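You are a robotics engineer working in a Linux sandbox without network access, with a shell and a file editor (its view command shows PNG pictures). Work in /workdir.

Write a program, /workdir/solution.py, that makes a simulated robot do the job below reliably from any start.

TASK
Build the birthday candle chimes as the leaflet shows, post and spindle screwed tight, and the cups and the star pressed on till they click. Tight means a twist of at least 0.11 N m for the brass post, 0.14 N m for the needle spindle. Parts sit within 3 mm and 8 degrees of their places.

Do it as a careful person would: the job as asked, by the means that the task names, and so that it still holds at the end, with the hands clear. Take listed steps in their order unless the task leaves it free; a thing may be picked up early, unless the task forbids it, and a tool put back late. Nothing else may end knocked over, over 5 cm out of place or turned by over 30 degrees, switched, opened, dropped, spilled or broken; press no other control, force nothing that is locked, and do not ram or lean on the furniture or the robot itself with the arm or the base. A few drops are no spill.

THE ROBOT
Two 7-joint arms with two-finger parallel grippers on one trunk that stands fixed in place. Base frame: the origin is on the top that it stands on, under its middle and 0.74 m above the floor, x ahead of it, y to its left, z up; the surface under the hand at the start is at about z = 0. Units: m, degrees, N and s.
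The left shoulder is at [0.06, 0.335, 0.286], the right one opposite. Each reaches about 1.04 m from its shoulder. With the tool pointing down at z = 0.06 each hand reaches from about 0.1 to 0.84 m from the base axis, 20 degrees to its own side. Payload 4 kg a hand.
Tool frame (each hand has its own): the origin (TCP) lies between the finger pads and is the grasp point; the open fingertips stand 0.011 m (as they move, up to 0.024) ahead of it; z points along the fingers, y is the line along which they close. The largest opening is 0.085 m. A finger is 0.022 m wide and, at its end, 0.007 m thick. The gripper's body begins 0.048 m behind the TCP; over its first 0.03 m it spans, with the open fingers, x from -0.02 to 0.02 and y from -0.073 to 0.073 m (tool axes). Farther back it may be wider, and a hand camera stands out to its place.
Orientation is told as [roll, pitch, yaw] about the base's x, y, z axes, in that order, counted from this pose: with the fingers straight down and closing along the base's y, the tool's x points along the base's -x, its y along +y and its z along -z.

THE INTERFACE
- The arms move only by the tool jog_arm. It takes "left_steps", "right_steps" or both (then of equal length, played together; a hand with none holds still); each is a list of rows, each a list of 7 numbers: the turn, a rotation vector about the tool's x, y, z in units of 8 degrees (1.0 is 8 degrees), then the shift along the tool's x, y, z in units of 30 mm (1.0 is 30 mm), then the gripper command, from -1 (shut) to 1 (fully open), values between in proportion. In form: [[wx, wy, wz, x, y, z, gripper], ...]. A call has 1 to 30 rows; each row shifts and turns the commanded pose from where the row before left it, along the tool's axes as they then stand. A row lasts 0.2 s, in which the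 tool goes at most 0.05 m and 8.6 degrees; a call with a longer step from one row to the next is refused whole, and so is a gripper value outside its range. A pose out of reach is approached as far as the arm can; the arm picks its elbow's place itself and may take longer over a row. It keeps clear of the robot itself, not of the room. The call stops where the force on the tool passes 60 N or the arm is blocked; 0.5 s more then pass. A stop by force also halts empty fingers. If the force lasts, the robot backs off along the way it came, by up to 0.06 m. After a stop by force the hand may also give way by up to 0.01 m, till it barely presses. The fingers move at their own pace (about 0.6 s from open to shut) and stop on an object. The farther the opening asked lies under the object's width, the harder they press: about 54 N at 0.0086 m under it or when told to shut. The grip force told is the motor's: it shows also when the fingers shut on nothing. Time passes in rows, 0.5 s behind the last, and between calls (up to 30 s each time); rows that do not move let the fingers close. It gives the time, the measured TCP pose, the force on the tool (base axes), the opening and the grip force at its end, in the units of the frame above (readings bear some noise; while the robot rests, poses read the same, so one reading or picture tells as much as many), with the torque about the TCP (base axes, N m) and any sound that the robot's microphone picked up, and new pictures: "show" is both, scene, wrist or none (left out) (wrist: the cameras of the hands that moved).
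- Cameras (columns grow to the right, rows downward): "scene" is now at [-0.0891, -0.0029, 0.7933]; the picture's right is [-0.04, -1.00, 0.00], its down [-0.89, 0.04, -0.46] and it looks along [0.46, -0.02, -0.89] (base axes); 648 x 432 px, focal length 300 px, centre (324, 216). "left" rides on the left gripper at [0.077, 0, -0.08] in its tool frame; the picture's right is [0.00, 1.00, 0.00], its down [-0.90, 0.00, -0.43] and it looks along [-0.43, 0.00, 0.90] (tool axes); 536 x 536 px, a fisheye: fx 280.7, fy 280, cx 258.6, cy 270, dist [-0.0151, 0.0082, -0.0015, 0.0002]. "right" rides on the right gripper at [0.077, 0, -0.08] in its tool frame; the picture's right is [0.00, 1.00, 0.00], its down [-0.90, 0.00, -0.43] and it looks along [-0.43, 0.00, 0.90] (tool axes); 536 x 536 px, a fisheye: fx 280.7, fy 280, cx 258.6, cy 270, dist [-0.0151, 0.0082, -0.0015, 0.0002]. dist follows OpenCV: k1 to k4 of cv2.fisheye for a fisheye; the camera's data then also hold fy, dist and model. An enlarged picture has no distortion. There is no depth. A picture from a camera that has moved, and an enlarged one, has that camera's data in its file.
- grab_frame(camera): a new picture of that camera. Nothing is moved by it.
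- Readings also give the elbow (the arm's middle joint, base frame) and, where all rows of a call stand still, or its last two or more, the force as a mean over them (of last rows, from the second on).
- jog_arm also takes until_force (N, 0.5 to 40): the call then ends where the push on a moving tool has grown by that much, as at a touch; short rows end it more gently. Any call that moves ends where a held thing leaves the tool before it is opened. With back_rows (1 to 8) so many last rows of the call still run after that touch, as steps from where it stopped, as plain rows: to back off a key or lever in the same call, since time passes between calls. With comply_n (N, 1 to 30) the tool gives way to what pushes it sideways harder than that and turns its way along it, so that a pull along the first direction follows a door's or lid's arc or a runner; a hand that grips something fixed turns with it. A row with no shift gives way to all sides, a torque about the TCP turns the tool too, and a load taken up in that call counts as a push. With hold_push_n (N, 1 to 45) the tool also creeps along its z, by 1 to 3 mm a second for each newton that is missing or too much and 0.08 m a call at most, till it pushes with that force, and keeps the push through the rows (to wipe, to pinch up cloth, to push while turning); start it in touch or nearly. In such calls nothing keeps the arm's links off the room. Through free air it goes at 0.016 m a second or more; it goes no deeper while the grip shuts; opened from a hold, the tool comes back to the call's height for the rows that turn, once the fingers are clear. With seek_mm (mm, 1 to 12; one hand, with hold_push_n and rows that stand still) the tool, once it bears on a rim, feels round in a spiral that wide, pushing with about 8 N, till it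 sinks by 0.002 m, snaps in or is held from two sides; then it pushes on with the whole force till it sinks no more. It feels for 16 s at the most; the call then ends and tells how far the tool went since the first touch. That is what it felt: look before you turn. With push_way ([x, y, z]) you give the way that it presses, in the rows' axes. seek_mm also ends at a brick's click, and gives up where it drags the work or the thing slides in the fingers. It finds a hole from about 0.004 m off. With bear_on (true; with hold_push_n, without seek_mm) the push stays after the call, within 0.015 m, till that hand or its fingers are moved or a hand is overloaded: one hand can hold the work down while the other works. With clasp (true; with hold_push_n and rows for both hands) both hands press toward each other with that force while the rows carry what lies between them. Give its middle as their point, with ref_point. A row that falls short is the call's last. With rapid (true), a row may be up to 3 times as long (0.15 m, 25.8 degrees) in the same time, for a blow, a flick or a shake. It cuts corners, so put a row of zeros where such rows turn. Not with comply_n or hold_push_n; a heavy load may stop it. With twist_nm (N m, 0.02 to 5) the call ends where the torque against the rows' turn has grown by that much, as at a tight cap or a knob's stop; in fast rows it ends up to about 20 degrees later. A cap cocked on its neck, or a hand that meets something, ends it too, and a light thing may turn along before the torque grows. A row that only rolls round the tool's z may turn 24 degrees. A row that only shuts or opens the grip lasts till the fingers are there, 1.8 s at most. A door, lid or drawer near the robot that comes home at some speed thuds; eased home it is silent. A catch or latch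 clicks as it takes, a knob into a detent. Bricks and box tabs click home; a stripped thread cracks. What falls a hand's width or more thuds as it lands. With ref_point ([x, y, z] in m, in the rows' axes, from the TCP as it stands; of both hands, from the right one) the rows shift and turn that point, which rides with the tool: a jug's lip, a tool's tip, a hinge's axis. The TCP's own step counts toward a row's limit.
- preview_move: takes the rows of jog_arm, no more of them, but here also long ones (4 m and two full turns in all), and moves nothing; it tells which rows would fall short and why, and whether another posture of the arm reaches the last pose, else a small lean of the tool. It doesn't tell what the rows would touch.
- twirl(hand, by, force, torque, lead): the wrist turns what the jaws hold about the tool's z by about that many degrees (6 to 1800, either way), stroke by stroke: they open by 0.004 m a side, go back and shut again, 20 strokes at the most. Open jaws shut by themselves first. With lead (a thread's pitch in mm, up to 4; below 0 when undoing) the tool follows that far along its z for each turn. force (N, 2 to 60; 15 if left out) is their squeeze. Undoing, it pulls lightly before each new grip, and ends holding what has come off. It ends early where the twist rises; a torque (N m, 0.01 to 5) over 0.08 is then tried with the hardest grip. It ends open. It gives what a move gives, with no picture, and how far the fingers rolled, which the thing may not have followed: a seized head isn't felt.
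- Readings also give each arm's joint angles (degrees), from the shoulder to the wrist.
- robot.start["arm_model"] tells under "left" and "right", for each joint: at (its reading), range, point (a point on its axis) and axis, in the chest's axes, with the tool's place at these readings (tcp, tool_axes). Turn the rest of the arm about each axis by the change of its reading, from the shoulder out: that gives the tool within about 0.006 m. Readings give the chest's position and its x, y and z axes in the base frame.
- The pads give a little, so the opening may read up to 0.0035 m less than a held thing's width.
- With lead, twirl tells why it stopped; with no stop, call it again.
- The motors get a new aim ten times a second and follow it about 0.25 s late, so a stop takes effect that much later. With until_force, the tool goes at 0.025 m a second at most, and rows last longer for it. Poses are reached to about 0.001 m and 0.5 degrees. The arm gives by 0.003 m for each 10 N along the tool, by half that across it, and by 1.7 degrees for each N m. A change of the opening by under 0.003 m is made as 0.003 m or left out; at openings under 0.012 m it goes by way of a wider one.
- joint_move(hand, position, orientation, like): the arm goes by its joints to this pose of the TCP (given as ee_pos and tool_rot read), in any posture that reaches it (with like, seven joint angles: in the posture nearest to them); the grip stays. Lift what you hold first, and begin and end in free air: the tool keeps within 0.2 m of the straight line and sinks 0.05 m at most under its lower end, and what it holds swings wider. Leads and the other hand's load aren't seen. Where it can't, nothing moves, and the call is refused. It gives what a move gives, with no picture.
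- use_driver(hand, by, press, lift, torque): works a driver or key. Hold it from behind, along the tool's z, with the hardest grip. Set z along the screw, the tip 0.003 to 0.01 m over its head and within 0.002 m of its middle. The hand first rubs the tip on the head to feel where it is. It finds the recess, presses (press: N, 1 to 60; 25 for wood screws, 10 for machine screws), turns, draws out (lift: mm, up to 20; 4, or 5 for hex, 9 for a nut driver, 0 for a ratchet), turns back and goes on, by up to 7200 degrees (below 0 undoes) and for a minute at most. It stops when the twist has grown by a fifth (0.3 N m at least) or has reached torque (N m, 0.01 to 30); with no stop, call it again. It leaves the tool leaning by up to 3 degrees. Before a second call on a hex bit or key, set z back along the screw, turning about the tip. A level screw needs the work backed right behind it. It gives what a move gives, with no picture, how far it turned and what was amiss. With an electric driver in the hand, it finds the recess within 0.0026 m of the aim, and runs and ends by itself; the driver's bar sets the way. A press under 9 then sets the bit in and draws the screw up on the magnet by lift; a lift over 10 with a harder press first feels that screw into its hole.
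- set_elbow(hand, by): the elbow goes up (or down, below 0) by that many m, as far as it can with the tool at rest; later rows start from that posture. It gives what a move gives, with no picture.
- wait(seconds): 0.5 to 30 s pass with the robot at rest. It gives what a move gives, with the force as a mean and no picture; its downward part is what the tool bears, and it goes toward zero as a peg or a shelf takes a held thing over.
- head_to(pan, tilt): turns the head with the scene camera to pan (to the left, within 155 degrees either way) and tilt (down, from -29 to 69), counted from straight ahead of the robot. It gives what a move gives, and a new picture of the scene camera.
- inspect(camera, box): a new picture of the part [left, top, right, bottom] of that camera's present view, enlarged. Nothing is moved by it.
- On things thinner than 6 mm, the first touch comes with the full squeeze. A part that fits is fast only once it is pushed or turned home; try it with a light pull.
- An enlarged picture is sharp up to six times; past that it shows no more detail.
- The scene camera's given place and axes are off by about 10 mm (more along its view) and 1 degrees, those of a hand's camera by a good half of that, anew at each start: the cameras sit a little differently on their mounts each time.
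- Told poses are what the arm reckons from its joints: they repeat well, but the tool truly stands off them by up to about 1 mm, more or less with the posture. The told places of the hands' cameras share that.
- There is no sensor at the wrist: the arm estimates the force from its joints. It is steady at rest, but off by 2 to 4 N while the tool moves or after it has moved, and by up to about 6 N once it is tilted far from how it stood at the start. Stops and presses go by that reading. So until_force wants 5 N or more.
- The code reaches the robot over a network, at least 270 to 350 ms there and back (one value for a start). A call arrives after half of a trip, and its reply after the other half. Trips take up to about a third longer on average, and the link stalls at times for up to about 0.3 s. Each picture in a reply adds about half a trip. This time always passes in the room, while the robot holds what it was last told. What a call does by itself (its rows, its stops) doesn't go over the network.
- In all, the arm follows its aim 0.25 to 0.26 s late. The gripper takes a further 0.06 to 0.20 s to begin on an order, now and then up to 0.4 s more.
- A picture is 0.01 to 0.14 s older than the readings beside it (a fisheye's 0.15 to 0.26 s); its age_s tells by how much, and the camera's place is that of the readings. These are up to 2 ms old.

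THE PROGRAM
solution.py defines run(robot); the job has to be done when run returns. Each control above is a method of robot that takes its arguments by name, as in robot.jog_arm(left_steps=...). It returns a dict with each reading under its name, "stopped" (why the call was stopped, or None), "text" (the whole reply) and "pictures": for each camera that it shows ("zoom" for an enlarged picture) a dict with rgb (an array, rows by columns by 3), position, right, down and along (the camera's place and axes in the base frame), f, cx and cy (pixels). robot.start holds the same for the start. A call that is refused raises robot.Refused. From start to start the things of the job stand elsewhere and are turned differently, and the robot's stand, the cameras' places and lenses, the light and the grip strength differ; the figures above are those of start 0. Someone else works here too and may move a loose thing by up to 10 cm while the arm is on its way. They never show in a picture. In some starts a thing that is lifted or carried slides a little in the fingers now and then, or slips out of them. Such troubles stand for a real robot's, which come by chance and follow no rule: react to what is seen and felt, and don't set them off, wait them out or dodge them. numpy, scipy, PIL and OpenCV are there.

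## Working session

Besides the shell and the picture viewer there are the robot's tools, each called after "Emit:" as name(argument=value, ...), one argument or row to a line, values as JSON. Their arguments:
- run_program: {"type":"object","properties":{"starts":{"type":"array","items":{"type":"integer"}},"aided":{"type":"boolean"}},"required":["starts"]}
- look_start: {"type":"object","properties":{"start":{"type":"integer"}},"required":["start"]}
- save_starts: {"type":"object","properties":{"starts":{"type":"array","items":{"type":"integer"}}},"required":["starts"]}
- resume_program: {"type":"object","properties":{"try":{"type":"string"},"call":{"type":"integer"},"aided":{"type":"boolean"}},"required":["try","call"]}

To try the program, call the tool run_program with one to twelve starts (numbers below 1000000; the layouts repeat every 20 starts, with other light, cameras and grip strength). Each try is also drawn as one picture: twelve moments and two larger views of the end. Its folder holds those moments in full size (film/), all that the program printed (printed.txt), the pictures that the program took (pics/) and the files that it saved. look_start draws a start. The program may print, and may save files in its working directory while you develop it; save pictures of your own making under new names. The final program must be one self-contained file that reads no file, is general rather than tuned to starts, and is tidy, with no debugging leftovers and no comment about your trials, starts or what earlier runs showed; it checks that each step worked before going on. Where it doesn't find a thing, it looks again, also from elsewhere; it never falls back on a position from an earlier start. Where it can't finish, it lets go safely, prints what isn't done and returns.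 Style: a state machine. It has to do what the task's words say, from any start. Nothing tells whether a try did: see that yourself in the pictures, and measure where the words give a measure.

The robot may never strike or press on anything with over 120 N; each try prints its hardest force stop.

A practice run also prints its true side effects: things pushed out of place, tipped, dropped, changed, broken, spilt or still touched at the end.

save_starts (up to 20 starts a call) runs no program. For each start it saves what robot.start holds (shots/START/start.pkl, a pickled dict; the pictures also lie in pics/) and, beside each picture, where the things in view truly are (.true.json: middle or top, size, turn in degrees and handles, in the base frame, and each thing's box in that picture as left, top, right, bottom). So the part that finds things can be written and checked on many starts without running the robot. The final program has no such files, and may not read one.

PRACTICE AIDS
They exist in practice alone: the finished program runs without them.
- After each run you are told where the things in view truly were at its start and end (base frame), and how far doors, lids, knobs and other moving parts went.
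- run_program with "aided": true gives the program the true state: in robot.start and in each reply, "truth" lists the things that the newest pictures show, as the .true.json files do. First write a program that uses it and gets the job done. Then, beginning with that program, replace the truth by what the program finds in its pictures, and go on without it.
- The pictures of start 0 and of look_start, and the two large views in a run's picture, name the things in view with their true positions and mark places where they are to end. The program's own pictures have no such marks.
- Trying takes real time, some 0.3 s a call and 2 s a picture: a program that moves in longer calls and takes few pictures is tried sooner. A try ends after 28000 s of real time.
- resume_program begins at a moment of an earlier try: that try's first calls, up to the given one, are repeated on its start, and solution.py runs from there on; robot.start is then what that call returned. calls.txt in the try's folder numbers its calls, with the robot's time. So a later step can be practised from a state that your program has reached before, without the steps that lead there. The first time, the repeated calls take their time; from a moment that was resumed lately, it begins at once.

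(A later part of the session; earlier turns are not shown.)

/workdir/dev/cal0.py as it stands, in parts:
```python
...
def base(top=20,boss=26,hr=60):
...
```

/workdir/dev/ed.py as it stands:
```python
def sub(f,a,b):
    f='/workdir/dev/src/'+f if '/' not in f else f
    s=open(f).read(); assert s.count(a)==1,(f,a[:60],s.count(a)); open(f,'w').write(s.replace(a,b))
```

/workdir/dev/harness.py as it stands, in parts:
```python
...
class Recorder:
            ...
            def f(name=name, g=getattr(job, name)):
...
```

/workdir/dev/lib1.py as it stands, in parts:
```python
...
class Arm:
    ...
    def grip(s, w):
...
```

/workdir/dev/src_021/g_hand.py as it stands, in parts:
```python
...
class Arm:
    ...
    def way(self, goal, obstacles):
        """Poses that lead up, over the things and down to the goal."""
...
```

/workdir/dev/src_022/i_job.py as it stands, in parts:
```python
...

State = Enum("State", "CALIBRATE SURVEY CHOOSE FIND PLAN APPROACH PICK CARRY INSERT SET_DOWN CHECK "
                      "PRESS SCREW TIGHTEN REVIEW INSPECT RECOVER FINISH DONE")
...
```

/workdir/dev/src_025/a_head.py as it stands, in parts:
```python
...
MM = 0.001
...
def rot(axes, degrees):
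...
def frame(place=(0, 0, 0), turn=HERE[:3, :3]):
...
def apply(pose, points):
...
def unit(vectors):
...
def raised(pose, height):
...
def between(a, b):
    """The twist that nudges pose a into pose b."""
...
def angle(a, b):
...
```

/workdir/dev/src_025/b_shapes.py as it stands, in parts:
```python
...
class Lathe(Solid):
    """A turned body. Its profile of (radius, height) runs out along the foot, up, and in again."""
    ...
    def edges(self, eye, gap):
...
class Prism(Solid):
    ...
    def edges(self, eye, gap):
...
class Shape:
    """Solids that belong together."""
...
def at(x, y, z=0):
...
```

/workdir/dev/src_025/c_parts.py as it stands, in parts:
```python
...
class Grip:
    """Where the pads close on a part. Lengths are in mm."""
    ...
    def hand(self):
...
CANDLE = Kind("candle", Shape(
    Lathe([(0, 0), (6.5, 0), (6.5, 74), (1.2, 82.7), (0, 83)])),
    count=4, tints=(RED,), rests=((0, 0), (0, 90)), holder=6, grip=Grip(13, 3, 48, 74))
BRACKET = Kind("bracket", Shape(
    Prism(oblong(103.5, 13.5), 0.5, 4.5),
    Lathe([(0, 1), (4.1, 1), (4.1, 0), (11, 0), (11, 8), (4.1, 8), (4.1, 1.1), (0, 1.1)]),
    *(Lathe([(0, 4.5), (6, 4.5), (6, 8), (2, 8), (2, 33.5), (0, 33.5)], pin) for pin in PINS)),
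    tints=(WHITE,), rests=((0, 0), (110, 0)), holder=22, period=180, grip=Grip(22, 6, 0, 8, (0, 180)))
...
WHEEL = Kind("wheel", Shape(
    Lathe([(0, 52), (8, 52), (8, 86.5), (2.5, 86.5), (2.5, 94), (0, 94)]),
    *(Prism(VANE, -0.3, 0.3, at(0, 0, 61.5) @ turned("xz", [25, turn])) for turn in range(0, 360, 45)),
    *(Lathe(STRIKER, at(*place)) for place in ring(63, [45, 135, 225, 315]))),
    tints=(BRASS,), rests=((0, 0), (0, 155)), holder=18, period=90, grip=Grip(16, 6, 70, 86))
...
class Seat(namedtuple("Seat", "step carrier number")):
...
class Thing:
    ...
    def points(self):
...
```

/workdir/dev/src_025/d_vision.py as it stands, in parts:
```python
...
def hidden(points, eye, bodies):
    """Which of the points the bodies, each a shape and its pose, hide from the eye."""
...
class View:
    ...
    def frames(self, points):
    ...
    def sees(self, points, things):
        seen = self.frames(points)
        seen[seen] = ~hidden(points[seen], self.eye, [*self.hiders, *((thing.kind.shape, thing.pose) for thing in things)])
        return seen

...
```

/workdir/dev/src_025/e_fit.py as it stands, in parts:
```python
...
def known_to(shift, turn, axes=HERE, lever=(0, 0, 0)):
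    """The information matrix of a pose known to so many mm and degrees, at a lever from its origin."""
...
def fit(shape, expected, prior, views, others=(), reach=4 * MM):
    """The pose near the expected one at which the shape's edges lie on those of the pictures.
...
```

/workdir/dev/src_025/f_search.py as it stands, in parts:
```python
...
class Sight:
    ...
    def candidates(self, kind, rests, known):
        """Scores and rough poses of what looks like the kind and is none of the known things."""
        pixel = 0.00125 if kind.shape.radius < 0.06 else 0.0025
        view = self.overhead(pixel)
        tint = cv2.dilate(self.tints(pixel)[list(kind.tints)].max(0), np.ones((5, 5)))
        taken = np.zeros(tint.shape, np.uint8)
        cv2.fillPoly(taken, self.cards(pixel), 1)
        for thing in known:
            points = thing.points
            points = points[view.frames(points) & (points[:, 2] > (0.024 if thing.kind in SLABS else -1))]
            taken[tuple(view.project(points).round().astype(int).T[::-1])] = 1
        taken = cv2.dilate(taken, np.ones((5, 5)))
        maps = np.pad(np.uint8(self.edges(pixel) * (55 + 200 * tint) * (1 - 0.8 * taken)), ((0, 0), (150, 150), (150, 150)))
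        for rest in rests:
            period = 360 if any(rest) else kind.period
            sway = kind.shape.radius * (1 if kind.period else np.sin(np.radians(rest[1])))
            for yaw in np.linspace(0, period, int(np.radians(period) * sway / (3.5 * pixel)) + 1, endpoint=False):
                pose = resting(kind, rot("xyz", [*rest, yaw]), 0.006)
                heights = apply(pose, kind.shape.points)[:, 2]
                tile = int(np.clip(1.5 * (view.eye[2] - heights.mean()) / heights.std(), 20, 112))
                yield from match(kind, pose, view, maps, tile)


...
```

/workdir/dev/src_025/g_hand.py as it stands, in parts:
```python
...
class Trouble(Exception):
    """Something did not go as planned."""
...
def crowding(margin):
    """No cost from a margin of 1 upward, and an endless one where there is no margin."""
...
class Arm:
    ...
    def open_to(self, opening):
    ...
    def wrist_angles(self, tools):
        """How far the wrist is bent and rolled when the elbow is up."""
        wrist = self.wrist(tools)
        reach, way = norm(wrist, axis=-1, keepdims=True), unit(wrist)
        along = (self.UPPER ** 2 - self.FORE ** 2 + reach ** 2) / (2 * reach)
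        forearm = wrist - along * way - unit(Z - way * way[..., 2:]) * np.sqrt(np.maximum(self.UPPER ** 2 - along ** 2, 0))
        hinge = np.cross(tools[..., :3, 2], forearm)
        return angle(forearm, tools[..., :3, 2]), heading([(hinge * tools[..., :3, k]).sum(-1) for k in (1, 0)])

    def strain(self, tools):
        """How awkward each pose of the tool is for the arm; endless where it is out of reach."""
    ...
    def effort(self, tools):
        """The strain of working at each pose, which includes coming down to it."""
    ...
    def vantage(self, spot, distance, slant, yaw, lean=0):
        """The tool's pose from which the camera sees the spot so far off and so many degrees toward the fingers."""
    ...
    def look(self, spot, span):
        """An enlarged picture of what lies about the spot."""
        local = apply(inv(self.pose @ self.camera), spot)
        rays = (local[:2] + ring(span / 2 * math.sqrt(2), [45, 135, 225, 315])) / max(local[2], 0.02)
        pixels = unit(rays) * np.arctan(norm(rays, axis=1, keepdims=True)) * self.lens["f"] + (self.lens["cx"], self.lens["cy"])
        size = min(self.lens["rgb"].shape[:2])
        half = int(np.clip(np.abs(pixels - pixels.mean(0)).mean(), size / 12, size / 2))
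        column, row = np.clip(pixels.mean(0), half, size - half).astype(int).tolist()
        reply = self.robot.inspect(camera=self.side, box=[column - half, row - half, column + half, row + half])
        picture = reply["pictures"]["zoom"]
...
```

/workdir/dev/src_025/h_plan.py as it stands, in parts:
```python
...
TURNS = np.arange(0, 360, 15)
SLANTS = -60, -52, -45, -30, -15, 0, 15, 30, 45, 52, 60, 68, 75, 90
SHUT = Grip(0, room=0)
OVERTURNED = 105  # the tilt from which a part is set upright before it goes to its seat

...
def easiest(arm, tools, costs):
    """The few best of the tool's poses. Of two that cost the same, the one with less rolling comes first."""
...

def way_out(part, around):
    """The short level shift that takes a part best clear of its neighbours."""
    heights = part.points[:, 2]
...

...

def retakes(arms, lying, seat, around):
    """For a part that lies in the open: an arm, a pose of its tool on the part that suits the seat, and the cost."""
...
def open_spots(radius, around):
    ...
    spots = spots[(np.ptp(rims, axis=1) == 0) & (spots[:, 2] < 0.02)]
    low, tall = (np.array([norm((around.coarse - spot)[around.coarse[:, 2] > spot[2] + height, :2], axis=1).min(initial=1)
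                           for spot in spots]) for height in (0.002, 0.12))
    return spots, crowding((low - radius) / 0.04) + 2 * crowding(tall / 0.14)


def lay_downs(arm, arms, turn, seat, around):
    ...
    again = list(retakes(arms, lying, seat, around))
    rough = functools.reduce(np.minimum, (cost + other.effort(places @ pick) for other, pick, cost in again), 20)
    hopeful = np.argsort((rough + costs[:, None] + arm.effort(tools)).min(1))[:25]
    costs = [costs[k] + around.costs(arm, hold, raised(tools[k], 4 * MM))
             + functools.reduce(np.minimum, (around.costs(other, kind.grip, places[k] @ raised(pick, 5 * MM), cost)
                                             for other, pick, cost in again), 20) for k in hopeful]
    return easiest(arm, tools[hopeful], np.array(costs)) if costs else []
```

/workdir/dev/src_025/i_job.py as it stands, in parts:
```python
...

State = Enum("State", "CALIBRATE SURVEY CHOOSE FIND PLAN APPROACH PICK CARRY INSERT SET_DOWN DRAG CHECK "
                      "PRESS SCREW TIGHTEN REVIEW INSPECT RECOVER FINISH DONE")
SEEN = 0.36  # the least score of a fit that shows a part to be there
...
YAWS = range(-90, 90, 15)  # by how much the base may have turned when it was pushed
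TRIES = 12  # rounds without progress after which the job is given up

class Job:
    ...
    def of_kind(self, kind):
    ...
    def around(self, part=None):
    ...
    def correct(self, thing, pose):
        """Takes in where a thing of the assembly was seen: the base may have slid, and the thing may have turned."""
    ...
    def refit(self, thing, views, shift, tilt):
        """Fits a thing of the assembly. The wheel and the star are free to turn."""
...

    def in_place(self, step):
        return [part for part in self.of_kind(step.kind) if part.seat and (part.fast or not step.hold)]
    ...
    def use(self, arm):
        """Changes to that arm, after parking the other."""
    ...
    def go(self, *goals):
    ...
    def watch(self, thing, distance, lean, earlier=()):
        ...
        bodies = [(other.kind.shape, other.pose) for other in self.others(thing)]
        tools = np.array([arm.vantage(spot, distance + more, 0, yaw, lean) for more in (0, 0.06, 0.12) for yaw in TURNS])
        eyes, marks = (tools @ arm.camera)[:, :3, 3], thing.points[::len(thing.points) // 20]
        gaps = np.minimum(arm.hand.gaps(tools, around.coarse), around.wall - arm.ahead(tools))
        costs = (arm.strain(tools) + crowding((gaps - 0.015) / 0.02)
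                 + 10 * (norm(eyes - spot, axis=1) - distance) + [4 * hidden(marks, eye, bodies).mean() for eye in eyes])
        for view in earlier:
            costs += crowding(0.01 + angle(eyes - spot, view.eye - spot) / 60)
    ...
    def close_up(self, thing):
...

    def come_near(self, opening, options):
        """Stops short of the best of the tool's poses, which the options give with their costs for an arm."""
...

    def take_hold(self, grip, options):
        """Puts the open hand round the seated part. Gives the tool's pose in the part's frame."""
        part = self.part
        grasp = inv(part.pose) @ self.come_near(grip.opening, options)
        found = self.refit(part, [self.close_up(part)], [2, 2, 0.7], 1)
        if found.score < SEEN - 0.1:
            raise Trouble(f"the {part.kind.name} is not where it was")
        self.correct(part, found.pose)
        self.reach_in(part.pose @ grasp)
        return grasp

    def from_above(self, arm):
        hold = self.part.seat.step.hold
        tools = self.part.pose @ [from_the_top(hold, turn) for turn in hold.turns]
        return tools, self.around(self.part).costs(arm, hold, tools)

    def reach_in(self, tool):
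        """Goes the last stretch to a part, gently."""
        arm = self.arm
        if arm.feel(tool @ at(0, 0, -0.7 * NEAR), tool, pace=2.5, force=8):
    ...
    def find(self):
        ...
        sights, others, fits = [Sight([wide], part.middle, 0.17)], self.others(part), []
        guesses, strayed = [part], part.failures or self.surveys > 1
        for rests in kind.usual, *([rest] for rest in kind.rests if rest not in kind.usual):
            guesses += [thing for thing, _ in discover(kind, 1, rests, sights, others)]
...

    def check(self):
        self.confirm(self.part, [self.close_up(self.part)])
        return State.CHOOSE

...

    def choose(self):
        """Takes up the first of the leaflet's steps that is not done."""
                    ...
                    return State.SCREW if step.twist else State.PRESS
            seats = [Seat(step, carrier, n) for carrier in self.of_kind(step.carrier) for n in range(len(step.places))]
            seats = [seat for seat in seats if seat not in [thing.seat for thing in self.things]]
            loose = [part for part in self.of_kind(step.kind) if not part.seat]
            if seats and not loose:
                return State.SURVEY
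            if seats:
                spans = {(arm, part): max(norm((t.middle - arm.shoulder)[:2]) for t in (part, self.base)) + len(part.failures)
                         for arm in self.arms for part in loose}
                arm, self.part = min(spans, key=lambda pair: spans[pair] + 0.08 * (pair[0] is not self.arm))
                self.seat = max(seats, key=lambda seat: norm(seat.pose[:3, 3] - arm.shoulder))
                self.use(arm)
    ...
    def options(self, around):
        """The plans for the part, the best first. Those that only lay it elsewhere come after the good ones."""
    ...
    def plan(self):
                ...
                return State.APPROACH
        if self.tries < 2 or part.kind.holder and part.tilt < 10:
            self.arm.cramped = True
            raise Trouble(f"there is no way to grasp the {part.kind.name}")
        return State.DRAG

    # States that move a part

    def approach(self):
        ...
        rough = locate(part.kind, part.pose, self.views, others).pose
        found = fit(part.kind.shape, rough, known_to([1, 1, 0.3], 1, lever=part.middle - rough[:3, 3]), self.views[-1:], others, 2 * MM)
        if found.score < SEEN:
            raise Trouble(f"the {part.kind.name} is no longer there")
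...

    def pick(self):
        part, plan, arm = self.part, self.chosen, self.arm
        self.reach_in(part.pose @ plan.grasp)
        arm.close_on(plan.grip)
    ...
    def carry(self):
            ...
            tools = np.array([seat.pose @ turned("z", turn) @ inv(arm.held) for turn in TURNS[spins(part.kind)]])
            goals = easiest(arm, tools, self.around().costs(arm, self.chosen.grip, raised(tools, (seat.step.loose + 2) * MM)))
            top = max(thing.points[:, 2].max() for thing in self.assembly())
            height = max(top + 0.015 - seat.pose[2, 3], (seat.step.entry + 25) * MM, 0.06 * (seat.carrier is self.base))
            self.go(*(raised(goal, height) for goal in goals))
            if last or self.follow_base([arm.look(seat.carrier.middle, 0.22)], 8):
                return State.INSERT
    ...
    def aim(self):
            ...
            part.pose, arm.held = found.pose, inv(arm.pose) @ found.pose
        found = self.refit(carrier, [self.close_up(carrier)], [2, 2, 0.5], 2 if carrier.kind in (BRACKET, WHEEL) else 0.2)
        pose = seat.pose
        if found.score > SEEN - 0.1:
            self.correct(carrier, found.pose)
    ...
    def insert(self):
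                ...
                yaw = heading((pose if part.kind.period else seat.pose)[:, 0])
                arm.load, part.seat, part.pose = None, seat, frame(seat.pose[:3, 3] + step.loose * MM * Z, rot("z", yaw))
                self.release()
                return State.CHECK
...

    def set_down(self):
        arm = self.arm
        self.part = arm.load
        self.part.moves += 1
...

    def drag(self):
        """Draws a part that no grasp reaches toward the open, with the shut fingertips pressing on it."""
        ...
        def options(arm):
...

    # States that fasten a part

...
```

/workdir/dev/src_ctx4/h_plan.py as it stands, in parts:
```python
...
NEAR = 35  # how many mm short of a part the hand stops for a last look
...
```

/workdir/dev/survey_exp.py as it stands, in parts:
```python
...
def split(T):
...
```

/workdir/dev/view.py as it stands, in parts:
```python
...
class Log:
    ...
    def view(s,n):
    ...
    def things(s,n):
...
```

View /tmp/v.png

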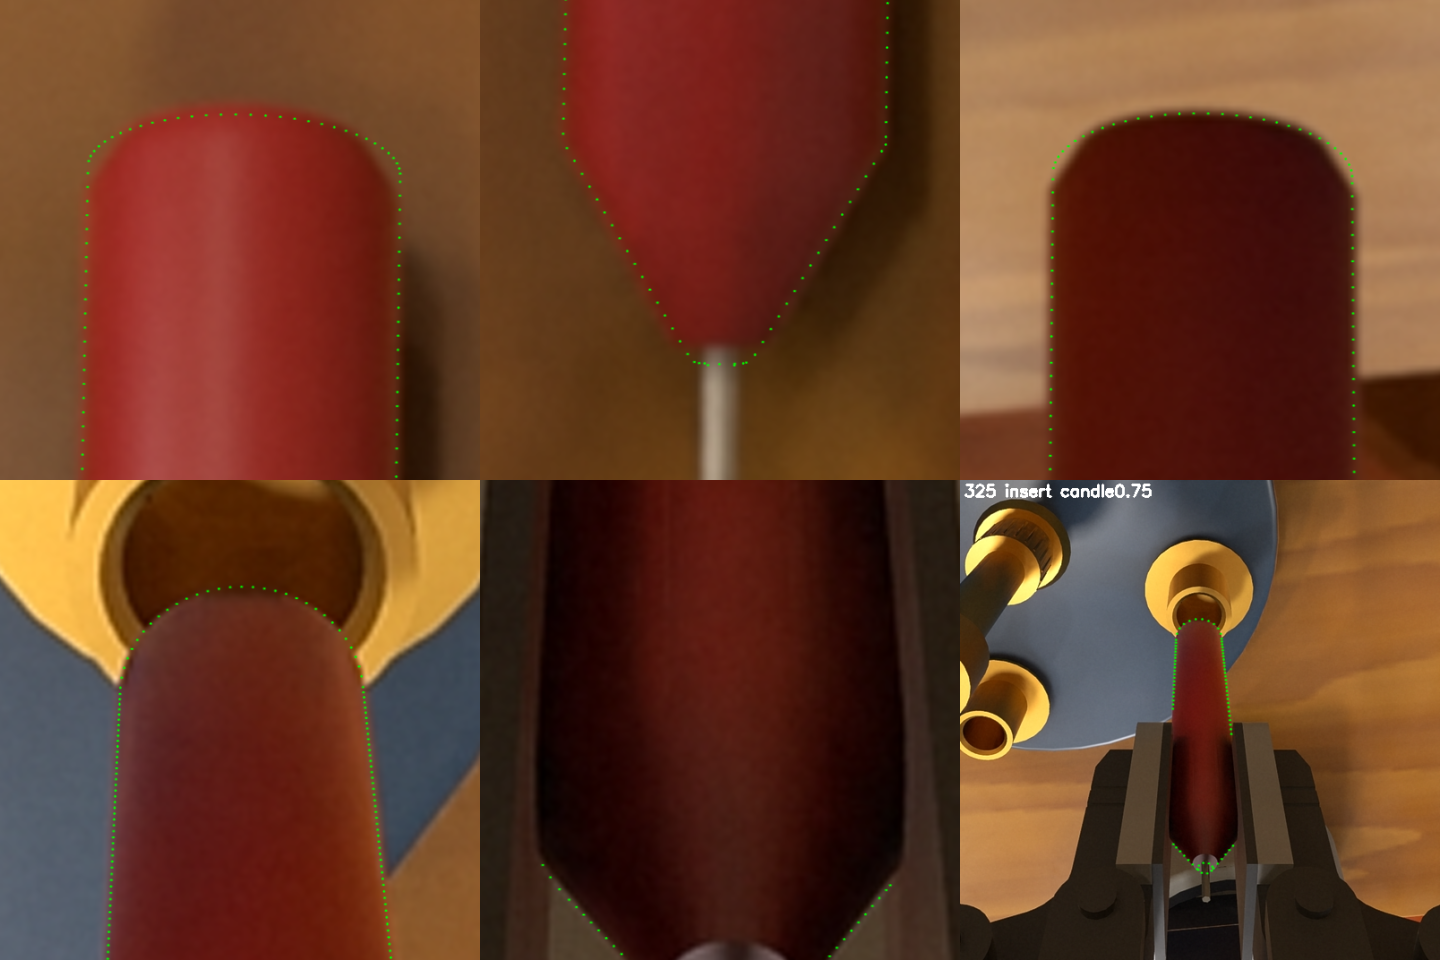

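```bash
cd /workdir; cat > /tmp/t.py <<'EOF'
exec(open('/workdir/dev/view.py').read().split("if __name__")[0])
lying=[];hand=[]
for s in (42,44,46,48,50):
    L=Log(f'025_start{s}')
    for k,q in enumerate(L.states):
        if q['name']=='approach' and q['fits'] and q['fits'][-1][0]=='candle':
            _,e,p,sc,ns=q['fits'][-1]
            if angle(p[:3,2],Z)>80: lying.append((p,L.view(ns[-1])))
        if q['name']=='insert' and q['fits'][0][0]=='candle':
            _,e,p,sc,ns=q['fits'][0]; hand.append((e,L.view(ns[0]),L.views[ns[0]]['tool']))
print(len(lying),len(hand))
def test(c,h,sh,tr,tz,r=6.5):
    S=Shape(Lathe([(0,0),(r-c,0),(r,h),(r,sh),(tr,tz),(0,tz+.01)] if c else [(0,0),(r,0),(r,sh),(tr,tz),(0,tz+.3)]))
    a=[fit(S,p,known_to([1,1,.1],[.2,.2,1]),[v],reach=2*MM).score for p,v in lying]
    F=[fit(S,e,known_to([1,.3,.7],[.7,3,.7],t,apply(t,.018*Z)-e[:3,3]),[v],reach=3*MM) for e,v,t in hand]
    pitch=np.array([np.degrees(between(inv(t)@e,inv(t)@f.pose)[4]) for f,(e,v,t) in zip(F,hand)]); sl=np.array([angle(e[:3,2],-t[:3,2]) for e,v,t in hand])
    print((c,h,sh,tr,tz,r),'lying %.3f hand %.3f pitch %.2f sd %.2f'%(np.mean(a),np.mean([f.score for f in F]),np.median(pitch),pitch[sl<40].std()),pitch[sl>40])
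test(0,0,74,1.2,82.7)
for c,h in (1,1),(1.3,1.3),(1.5,1.5),(1.3,2): test(c,h,74,1.2,82.7)
for sh,tr,tz in (74,0.8,83),(74,1,82.5),(74.5,1,83),(73.5,1,82): test(1.3,1.3,sh,tr,tz)
for r in 6.4,6.6: test(1.3,1.3,74,1,82.5,r)
EOF
OMP_NUM_THREADS=1 python3 /tmp/t.py
```

```text
9 21
(0, 0, 74, 1.2, 82.7, 6.5) lying 0.838 hand 0.807 pitch -0.98 sd 0.31 [-0.139 -1.785 -1.548]
(1, 1, 74, 1.2, 82.7, 6.5) lying 0.821 hand 0.804 pitch -0.56 sd 0.41 [-0.237 -1.612 -1.715]
(1.3, 1.3, 74, 1.2, 82.7, 6.5) lying 0.822 hand 0.806 pitch -0.45 sd 0.44 [ 0.056 -1.027 -1.401]
(1.5, 1.5, 74, 1.2, 82.7, 6.5) lying 0.818 hand 0.806 pitch -0.36 sd 0.45 [ 0.336 -0.59  -1.034]
(1.3, 2, 74, 1.2, 82.7, 6.5) lying 0.822 hand 0.808 pitch -0.10 sd 0.47 [ 0.532 -0.518 -0.669]
(1.3, 1.3, 74, 0.8, 83, 6.5) lying 0.805 hand 0.784 pitch -0.15 sd 0.38 [ 0.248 -0.874 -1.406]
(1.3, 1.3, 74, 1, 82.5, 6.5) lying 0.802 hand 0.772 pitch -0.15 sd 0.41 [-0.034 -0.894 -1.332]
(1.3, 1.3, 74.5, 1, 83, 6.5) lying 0.823 hand 0.776 pitch -0.46 sd 0.38 [ 0.251 -0.734 -1.206]
(1.3, 1.3, 73.5, 1, 82, 6.5) lying 0.789 hand 0.770 pitch 0.18 sd 0.45 [ 0.432 -0.757 -1.669]
(1.3, 1.3, 74, 1, 82.5, 6.4) lying 0.785 hand 0.743 pitch 0.23 sd 1.22 [ 1.54   0.233 -0.29 ]
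(1.3, 1.3, 74, 1, 82.5, 6.6) lying 0.720 hand 0.700 pitch -0.15 sd 0.83 [-0.906 -1.968 -2.357]
```

```bash
cd /workdir; cat > /tmp/e.py <<'EOF'
exec(open('/workdir/dev/ed.py').read())
def cut(f,a,b):
    f='/workdir/dev/src/'+f; s=open(f).read(); i=s.index(a); j=s.index(b,i); open(f,'w').write(s[:i]+s[j:])
cut('h_plan.py','def way_out','def retakes')
sub('h_plan.py','SHUT = Grip(0, room=0)\n','')
cut('i_job.py','    def drag(self)','    # States that fasten')
sub('i_job.py','SET_DOWN DRAG CHECK','SET_DOWN CHECK')
sub('i_job.py','''        if self.tries < 2 or part.kind.holder and part.tilt < 10:
            self.arm.cramped = True
            raise Trouble(f"there is no way to grasp the {part.kind.name}")
        return State.DRAG
''','''        self.arm.cramped = True
        if self.tries > 3:
            self.things.remove(part)
        raise Trouble(f"there is no way to grasp the {part.kind.name}")
''')
cut('i_job.py','    def come_near','    def from_above')
sub('i_job.py','    def from_above','''    def take_hold(self, grip, options):
        """Puts the open hand round the seated part, at the best of the poses that the options give for an arm.

        Gives the tool's pose in the part's frame.
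        """
        part, offers = self.part, [(arm, *options(arm)) for arm in self.arms]
        arm, tools, costs = min(offers, key=lambda offer: offer[2].min() + (offer[0] is not self.arm))
        self.use(arm)
        goals = easiest(arm, tools, costs)
        arm.open_to(grip.opening)
        grasp = inv(part.pose) @ goals[self.go(*(goal @ at(0, 0, -NEAR) for goal in goals))]
        found = self.refit(part, [self.close_up(part)], [2, 2, 0.7], 1)
        if found.score < SEEN - 0.1:
            raise Trouble(f"the {part.kind.name} is not where it was")
        self.correct(part, found.pose)
        self.reach_in(part.pose @ grasp)
        return grasp

    def from_above''')
sub('c_parts.py','Lathe([(0, 0), (6.5, 0), (6.5, 74), (1.2, 82.7), (0, 83)])','Lathe([(0, 0), (5.1, 0), (6.5, 2), (6.5, 74), (1.2, 82.7), (0, 83)])')
sub('i_job.py','TRIES = 12 ','TRIES = 16 ')
sub('i_job.py','''                spans = {(arm, part): max(norm((t.middle - arm.shoulder)[:2]) for t in (part, self.base)) + len(part.failures)
                         for arm in self.arms for part in loose}
                arm, self.part = min(spans, key=lambda pair: spans[pair] + 0.08 * (pair[0] is not self.arm))
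''','''                arm, self.part = min(itertools.product(self.arms, loose), key=lambda pair: self.delay(*pair))
''')
sub('i_job.py','''    def choose(self):''','''    def delay(self, arm, part):
        """How late the part's turn comes with that arm. The part at hand and any that lies on the base come first."""
        span = max(norm((thing.middle - arm.shoulder)[:2]) for thing in (part, self.base))
        urgent = part is self.part or norm((part.middle - self.base.middle)[:2]) < 0.085
        return span + 0.08 * (arm is not self.arm) + 2 * (len(part.failures) // 3) - urgent

    def choose(self):''')
sub('i_job.py','''        guesses, strayed = [part], part.failures or self.surveys > 1
''','''        strayed = part.failures or self.surveys > 1
        fallen_in = [Thing(kind, raised(seat.pose, seat.step.loose * MM)) for seat in self.free_seats(self.seat.step)]
        guesses = [part, *(thing for thing in fallen_in if norm((thing.middle - part.middle)[:2]) < 0.03)]
''')
sub('i_job.py','''            seats = [Seat(step, carrier, n) for carrier in self.of_kind(step.carrier) for n in range(len(step.places))]
            seats = [seat for seat in seats if seat not in [thing.seat for thing in self.things]]
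            loose = [part for part in self.of_kind(step.kind) if not part.seat]
''','''            seats, loose = self.free_seats(step), [part for part in self.of_kind(step.kind) if not part.seat]
''')
sub('i_job.py','''    def in_place(self, step):''','''    def free_seats(self, step):
        seats = [Seat(step, carrier, n) for carrier in self.of_kind(step.carrier) for n in range(len(step.places))]
        return [seat for seat in seats if seat not in [thing.seat for thing in self.things]]

    def in_place(self, step):''')
EOF
python3 /tmp/e.py; awk 'length>120{print FILENAME":"FNR": "length}' dev/src/*.py; python3 -m pyflakes --version; python3 -m pycodestyle --version
```

```text
dev/src/d_vision.py:38: 123
dev/src/f_search.py:104: 124
dev/src/g_hand.py:229: 123
dev/src/g_hand.py:358: 128
dev/src/h_plan.py:208: 122
dev/src/i_job.py:104: 121
dev/src/i_job.py:108: 121
dev/src/i_job.py:340: 136
dev/src/i_job.py:366: 126
dev/src/i_job.py:383: 122
dev/src/i_job.py:405: 121
python3.13: No module named pyflakes
python3.13: No module named pycodestyle
```

```bash
cd /workdir; cat > /tmp/e.py <<'EOF'
exec(open('/workdir/dev/ed.py').read())
sub('d_vision.py','''        seen = self.frames(points)
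        seen[seen] = ~hidden(points[seen], self.eye, [*self.hiders, *((thing.kind.shape, thing.pose) for thing in things)])
''','''        seen, bodies = self.frames(points), [(thing.kind.shape, thing.pose) for thing in things]
        seen[seen] = ~hidden(points[seen], self.eye, [*self.hiders, *bodies])
''')
sub('f_search.py','''        maps = np.pad(np.uint8(self.edges(pixel) * (55 + 200 * tint) * (1 - 0.8 * taken)), ((0, 0), (150, 150), (150, 150)))
''','''        weighted = np.uint8(self.edges(pixel) * (55 + 200 * tint) * (1 - 0.8 * taken))
        maps = np.pad(weighted, ((0, 0), (150, 150), (150, 150)))
''')
sub('g_hand.py','''        forearm = wrist - along * way - unit(Z - way * way[..., 2:]) * np.sqrt(np.maximum(self.UPPER ** 2 - along ** 2, 0))
''','''        up = np.sqrt(np.maximum(self.UPPER ** 2 - along ** 2, 0))
        forearm = wrist - along * way - up * unit(Z - way * way[..., 2:])
''')
sub('g_hand.py','''        pixels = unit(rays) * np.arctan(norm(rays, axis=1, keepdims=True)) * self.lens["f"] + (self.lens["cx"], self.lens["cy"])
''','''        radii = np.arctan(norm(rays, axis=1, keepdims=True)) * self.lens["f"]
        pixels = unit(rays) * radii + (self.lens["cx"], self.lens["cy"])
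''')
sub('h_plan.py','''    rough = functools.reduce(np.minimum, (cost + other.effort(places @ pick) for other, pick, cost in again), 20)
    hopeful = np.argsort((rough + costs[:, None] + arm.effort(tools)).min(1))[:25]
    costs = [costs[k] + around.costs(arm, hold, raised(tools[k], 4 * MM))
             + functools.reduce(np.minimum, (around.costs(other, kind.grip, places[k] @ raised(pick, 5 * MM), cost)
                                             for other, pick, cost in again), 20) for k in hopeful]
    return easiest(arm, tools[hopeful], np.array(costs)) if costs else []
''','''    rough = functools.reduce(np.minimum, (cost + other.effort(places @ pick) for other, pick, cost in again), 20)
    hopeful = np.argsort((rough + costs[:, None] + arm.effort(tools)).min(1))[:25]

    def retaking(poses):
        costs = (around.costs(other, kind.grip, poses @ raised(pick, 5 * MM), cost) for other, pick, cost in again)
        return functools.reduce(np.minimum, costs, 20)

    costs = [costs[k] + around.costs(arm, hold, raised(tools[k], 4 * MM)) + retaking(places[k]) for k in hopeful]
    return easiest(arm, tools[hopeful], np.array(costs)) if costs else []
''')
sub('i_job.py','''        tools = np.array([arm.vantage(spot, distance + more, 0, yaw, lean) for more in (0, 0.06, 0.12) for yaw in TURNS])
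''','''        tools = np.array([arm.vantage(spot, distance + more, 0, yaw, lean)
                          for more in (0, 0.06, 0.12) for yaw in TURNS])
''')
sub('i_job.py','''        costs = (arm.strain(tools) + crowding((gaps - 0.015) / 0.02)
                 + 10 * (norm(eyes - spot, axis=1) - distance) + [4 * hidden(marks, eye, bodies).mean() for eye in eyes])
''','''        costs = (arm.strain(tools) + crowding((gaps - 0.015) / 0.02) + 10 * (norm(eyes - spot, axis=1) - distance)
                 + [4 * hidden(marks, eye, bodies).mean() for eye in eyes])
''')
sub('i_job.py','''        found = fit(part.kind.shape, rough, known_to([1, 1, 0.3], 1, lever=part.middle - rough[:3, 3]), self.views[-1:], others, 2 * MM)
''','''        prior = known_to([1, 1, 0.3], 1, lever=part.middle - rough[:3, 3])
        found = fit(part.kind.shape, rough, prior, self.views[-1:], others, 2 * MM)
''')
sub('i_job.py','''            goals = easiest(arm, tools, self.around().costs(arm, self.chosen.grip, raised(tools, (seat.step.loose + 2) * MM)))
''','''            costs = self.around().costs(arm, self.chosen.grip, raised(tools, (seat.step.loose + 2) * MM))
''')
sub('i_job.py','''            self.go(*(raised(goal, height) for goal in goals))
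''','''            self.go(*(raised(goal, height) for goal in easiest(arm, tools, costs)))
''')
sub('i_job.py','''        found = self.refit(carrier, [self.close_up(carrier)], [2, 2, 0.5], 2 if carrier.kind in (BRACKET, WHEEL) else 0.2)
        pose = seat.pose
''','''        wobble = 2 if carrier.kind in (BRACKET, WHEEL) else 0.2
        found, pose = self.refit(carrier, [self.close_up(carrier)], [2, 2, 0.5], wobble), seat.pose
''')
sub('i_job.py','''                arm.load, part.seat, part.pose = None, seat, frame(seat.pose[:3, 3] + step.loose * MM * Z, rot("z", yaw))
''','''                arm.load, part.seat = None, seat
                part.pose = frame(seat.pose[:3, 3] + step.loose * MM * Z, rot("z", yaw))
''')
sub('i_job.py','''    def check(self):
''','''    def check(self):
        """Looks whether the part that was just let go sits in its place."""
''')
sub('i_job.py','''    def pick(self):
''','''    def pick(self):
        """Grips the part and lifts it clear."""
''')
sub('i_job.py','''    def set_down(self):
''','''    def set_down(self):
        """Lays the held part down in the open, to take it up in a better way."""
''')
EOF
python3 /tmp/e.py; awk 'length>120{print FILENAME":"FNR": "length}' dev/src/*.py; sed -n '/    def find(self)/,/    def check/p' dev/src/i_job.py
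```

```text
dev/src/h_plan.py:208: 122
    def find(self):
        """Looks down on the part and its neighbours, for they may have been moved."""
        part, kind = self.part, self.part.kind
        self.watch(part, 0.26, 0)
        wide = self.arm.look(part.middle, 0.32)
        for other in self.others(part):
            if other.kind.grip and not other.seat and norm((other.middle - part.middle)[:2]) < 0.13:
                found = locate(other.kind, other.pose, [wide], [t for t in self.others(other) if t is not part])
                other.pose = found.pose if found.score > SEEN else other.pose
        sights, others, fits = [Sight([wide], part.middle, 0.17)], self.others(part), []
        strayed = part.failures or self.surveys > 1
        fallen_in = [Thing(kind, raised(seat.pose, seat.step.loose * MM)) for seat in self.free_seats(self.seat.step)]
        guesses = [part, *(thing for thing in fallen_in if norm((thing.middle - part.middle)[:2]) < 0.03)]
        for rests in kind.usual, *([rest] for rest in kind.rests if rest not in kind.usual):
            guesses += [thing for thing, _ in discover(kind, 1, rests, sights, others)]
            for guess in guesses[len(fits):]:
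                view = self.close_up(guess)
                fits.append((locate(kind, guess.pose, [view], others), view))
            found, view = max(fits, key=lambda option: option[0].score)
            if found.score > SEEN + 0.1 and not strayed:
                break
        if found.score < SEEN:
            self.things.remove(part)
            raise Trouble(f"no {kind.name} lies where one was expected")
        part.pose, self.views = found.pose, [view]
        return State.PLAN

    def check(self):
```

```bash
cd /workdir; sed -n 205,210p dev/src/h_plan.py; python3 - <<'EOF'
exec(open('/workdir/dev/ed.py').read())
sub('h_plan.py','''    low, tall = (np.array([norm((around.coarse - spot)[around.coarse[:, 2] > spot[2] + height, :2], axis=1).min(initial=1)
                           for spot in spots]) for height in (0.002, 0.12))
    return spots, crowding((low - radius) / 0.04) + 2 * crowding(tall / 0.14)
''','''
    def room(height):
        offsets = (around.coarse - spot for spot in spots)
        return np.array([norm(off[off[:, 2] > height, :2], axis=1).min(initial=1) for off in offsets])

    return spots, crowding((room(0.002) - radius) / 0.04) + 2 * crowding(room(0.12) / 0.14)
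''')
EOF
(OMP_NUM_THREADS=1 python3 dev/mock.py 3 9 > /tmp/m1.txt 2>&1 &) ; OMP_NUM_THREADS=1 python3 dev/mock.py 12 1 > /tmp/m2.txt 2>&1; sleep 20; cat /tmp/m1.txt /tmp/m2.txt | grep -v "gap" | cut -c1-220
```

```text
    rims = ground(around.things, spots[:, None] + np.c_[ring(radius + 0.015, TURNS), 0 * TURNS])
    spots[:, 2] = rims[:, 0]
    spots = spots[(np.ptp(rims, axis=1) == 0) & (spots[:, 2] < 0.02)]
    low, tall = (np.array([norm((around.coarse - spot)[around.coarse[:, 2] > spot[2] + height, :2], axis=1).min(initial=1)
                           for spot in spots]) for height in (0.002, 0.12))
    return spots, crowding((low - radius) / 0.04) + 2 * crowding(tall / 0.14)
   unwind in calibrate
3 pos:r0.0 cup:l4.1 cup:l0.4 cup:l0.3 cup:l0.9 can:l0.1 can:l0.6 can:l0.3 can:l0.6 bra:r2.2 spi:l0.0* spi:l4.7 bel:r1.5 bel:l2.8 whe:r0.2 sta:r8.1 robot 1134s calls 359 pics 151 real 126s
   unwind in calibrate
9 pos:r0.0 cup:r0.6 cup:l1.9 cup:l3.1 cup:l1.1 can:l0.0 can:l0.4 can:l0.0 can:l0.4 bra:r1.8 spi:r0.2* spi:r3.8 bel:l2.7 bel:l1.5 whe:r0.3 sta:r5.3 robot 1185s calls 367 pics 151 real 116s
12 pos:r0.0 cup:r0.2 cup:r0.3 cup:r0.2 cup:r1.9 can:l0.0 can:l0.2 can:l0.0 can:l0.0 bra:l1.6 spi:l4.6 bel:l2.4 bel:r0.8 whe:r0.3 sta:r3.2* sta:r4.6 robot 1188s calls 368 pics 151 real 131s
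   unwind in calibrate
1 pos:r0.0 cup:r0.3 cup:r2.5 cup:r0.1 cup:r0.6 can:r0.0 can:r0.0 can:r0.0 can:r0.0 bra:l2.4 spi:l3.9 bel:r1.5 bel:l1.5 whe:r0.5 sta:l2.5* sta:l3.8 robot 1179s calls 370 pics 151 real 127s
```

```bash
cd /workdir; cp -r dev/src dev/src_026; DROPS=2 python3 dev/build.py dev 22 3000
```

```text
2041 lines
```

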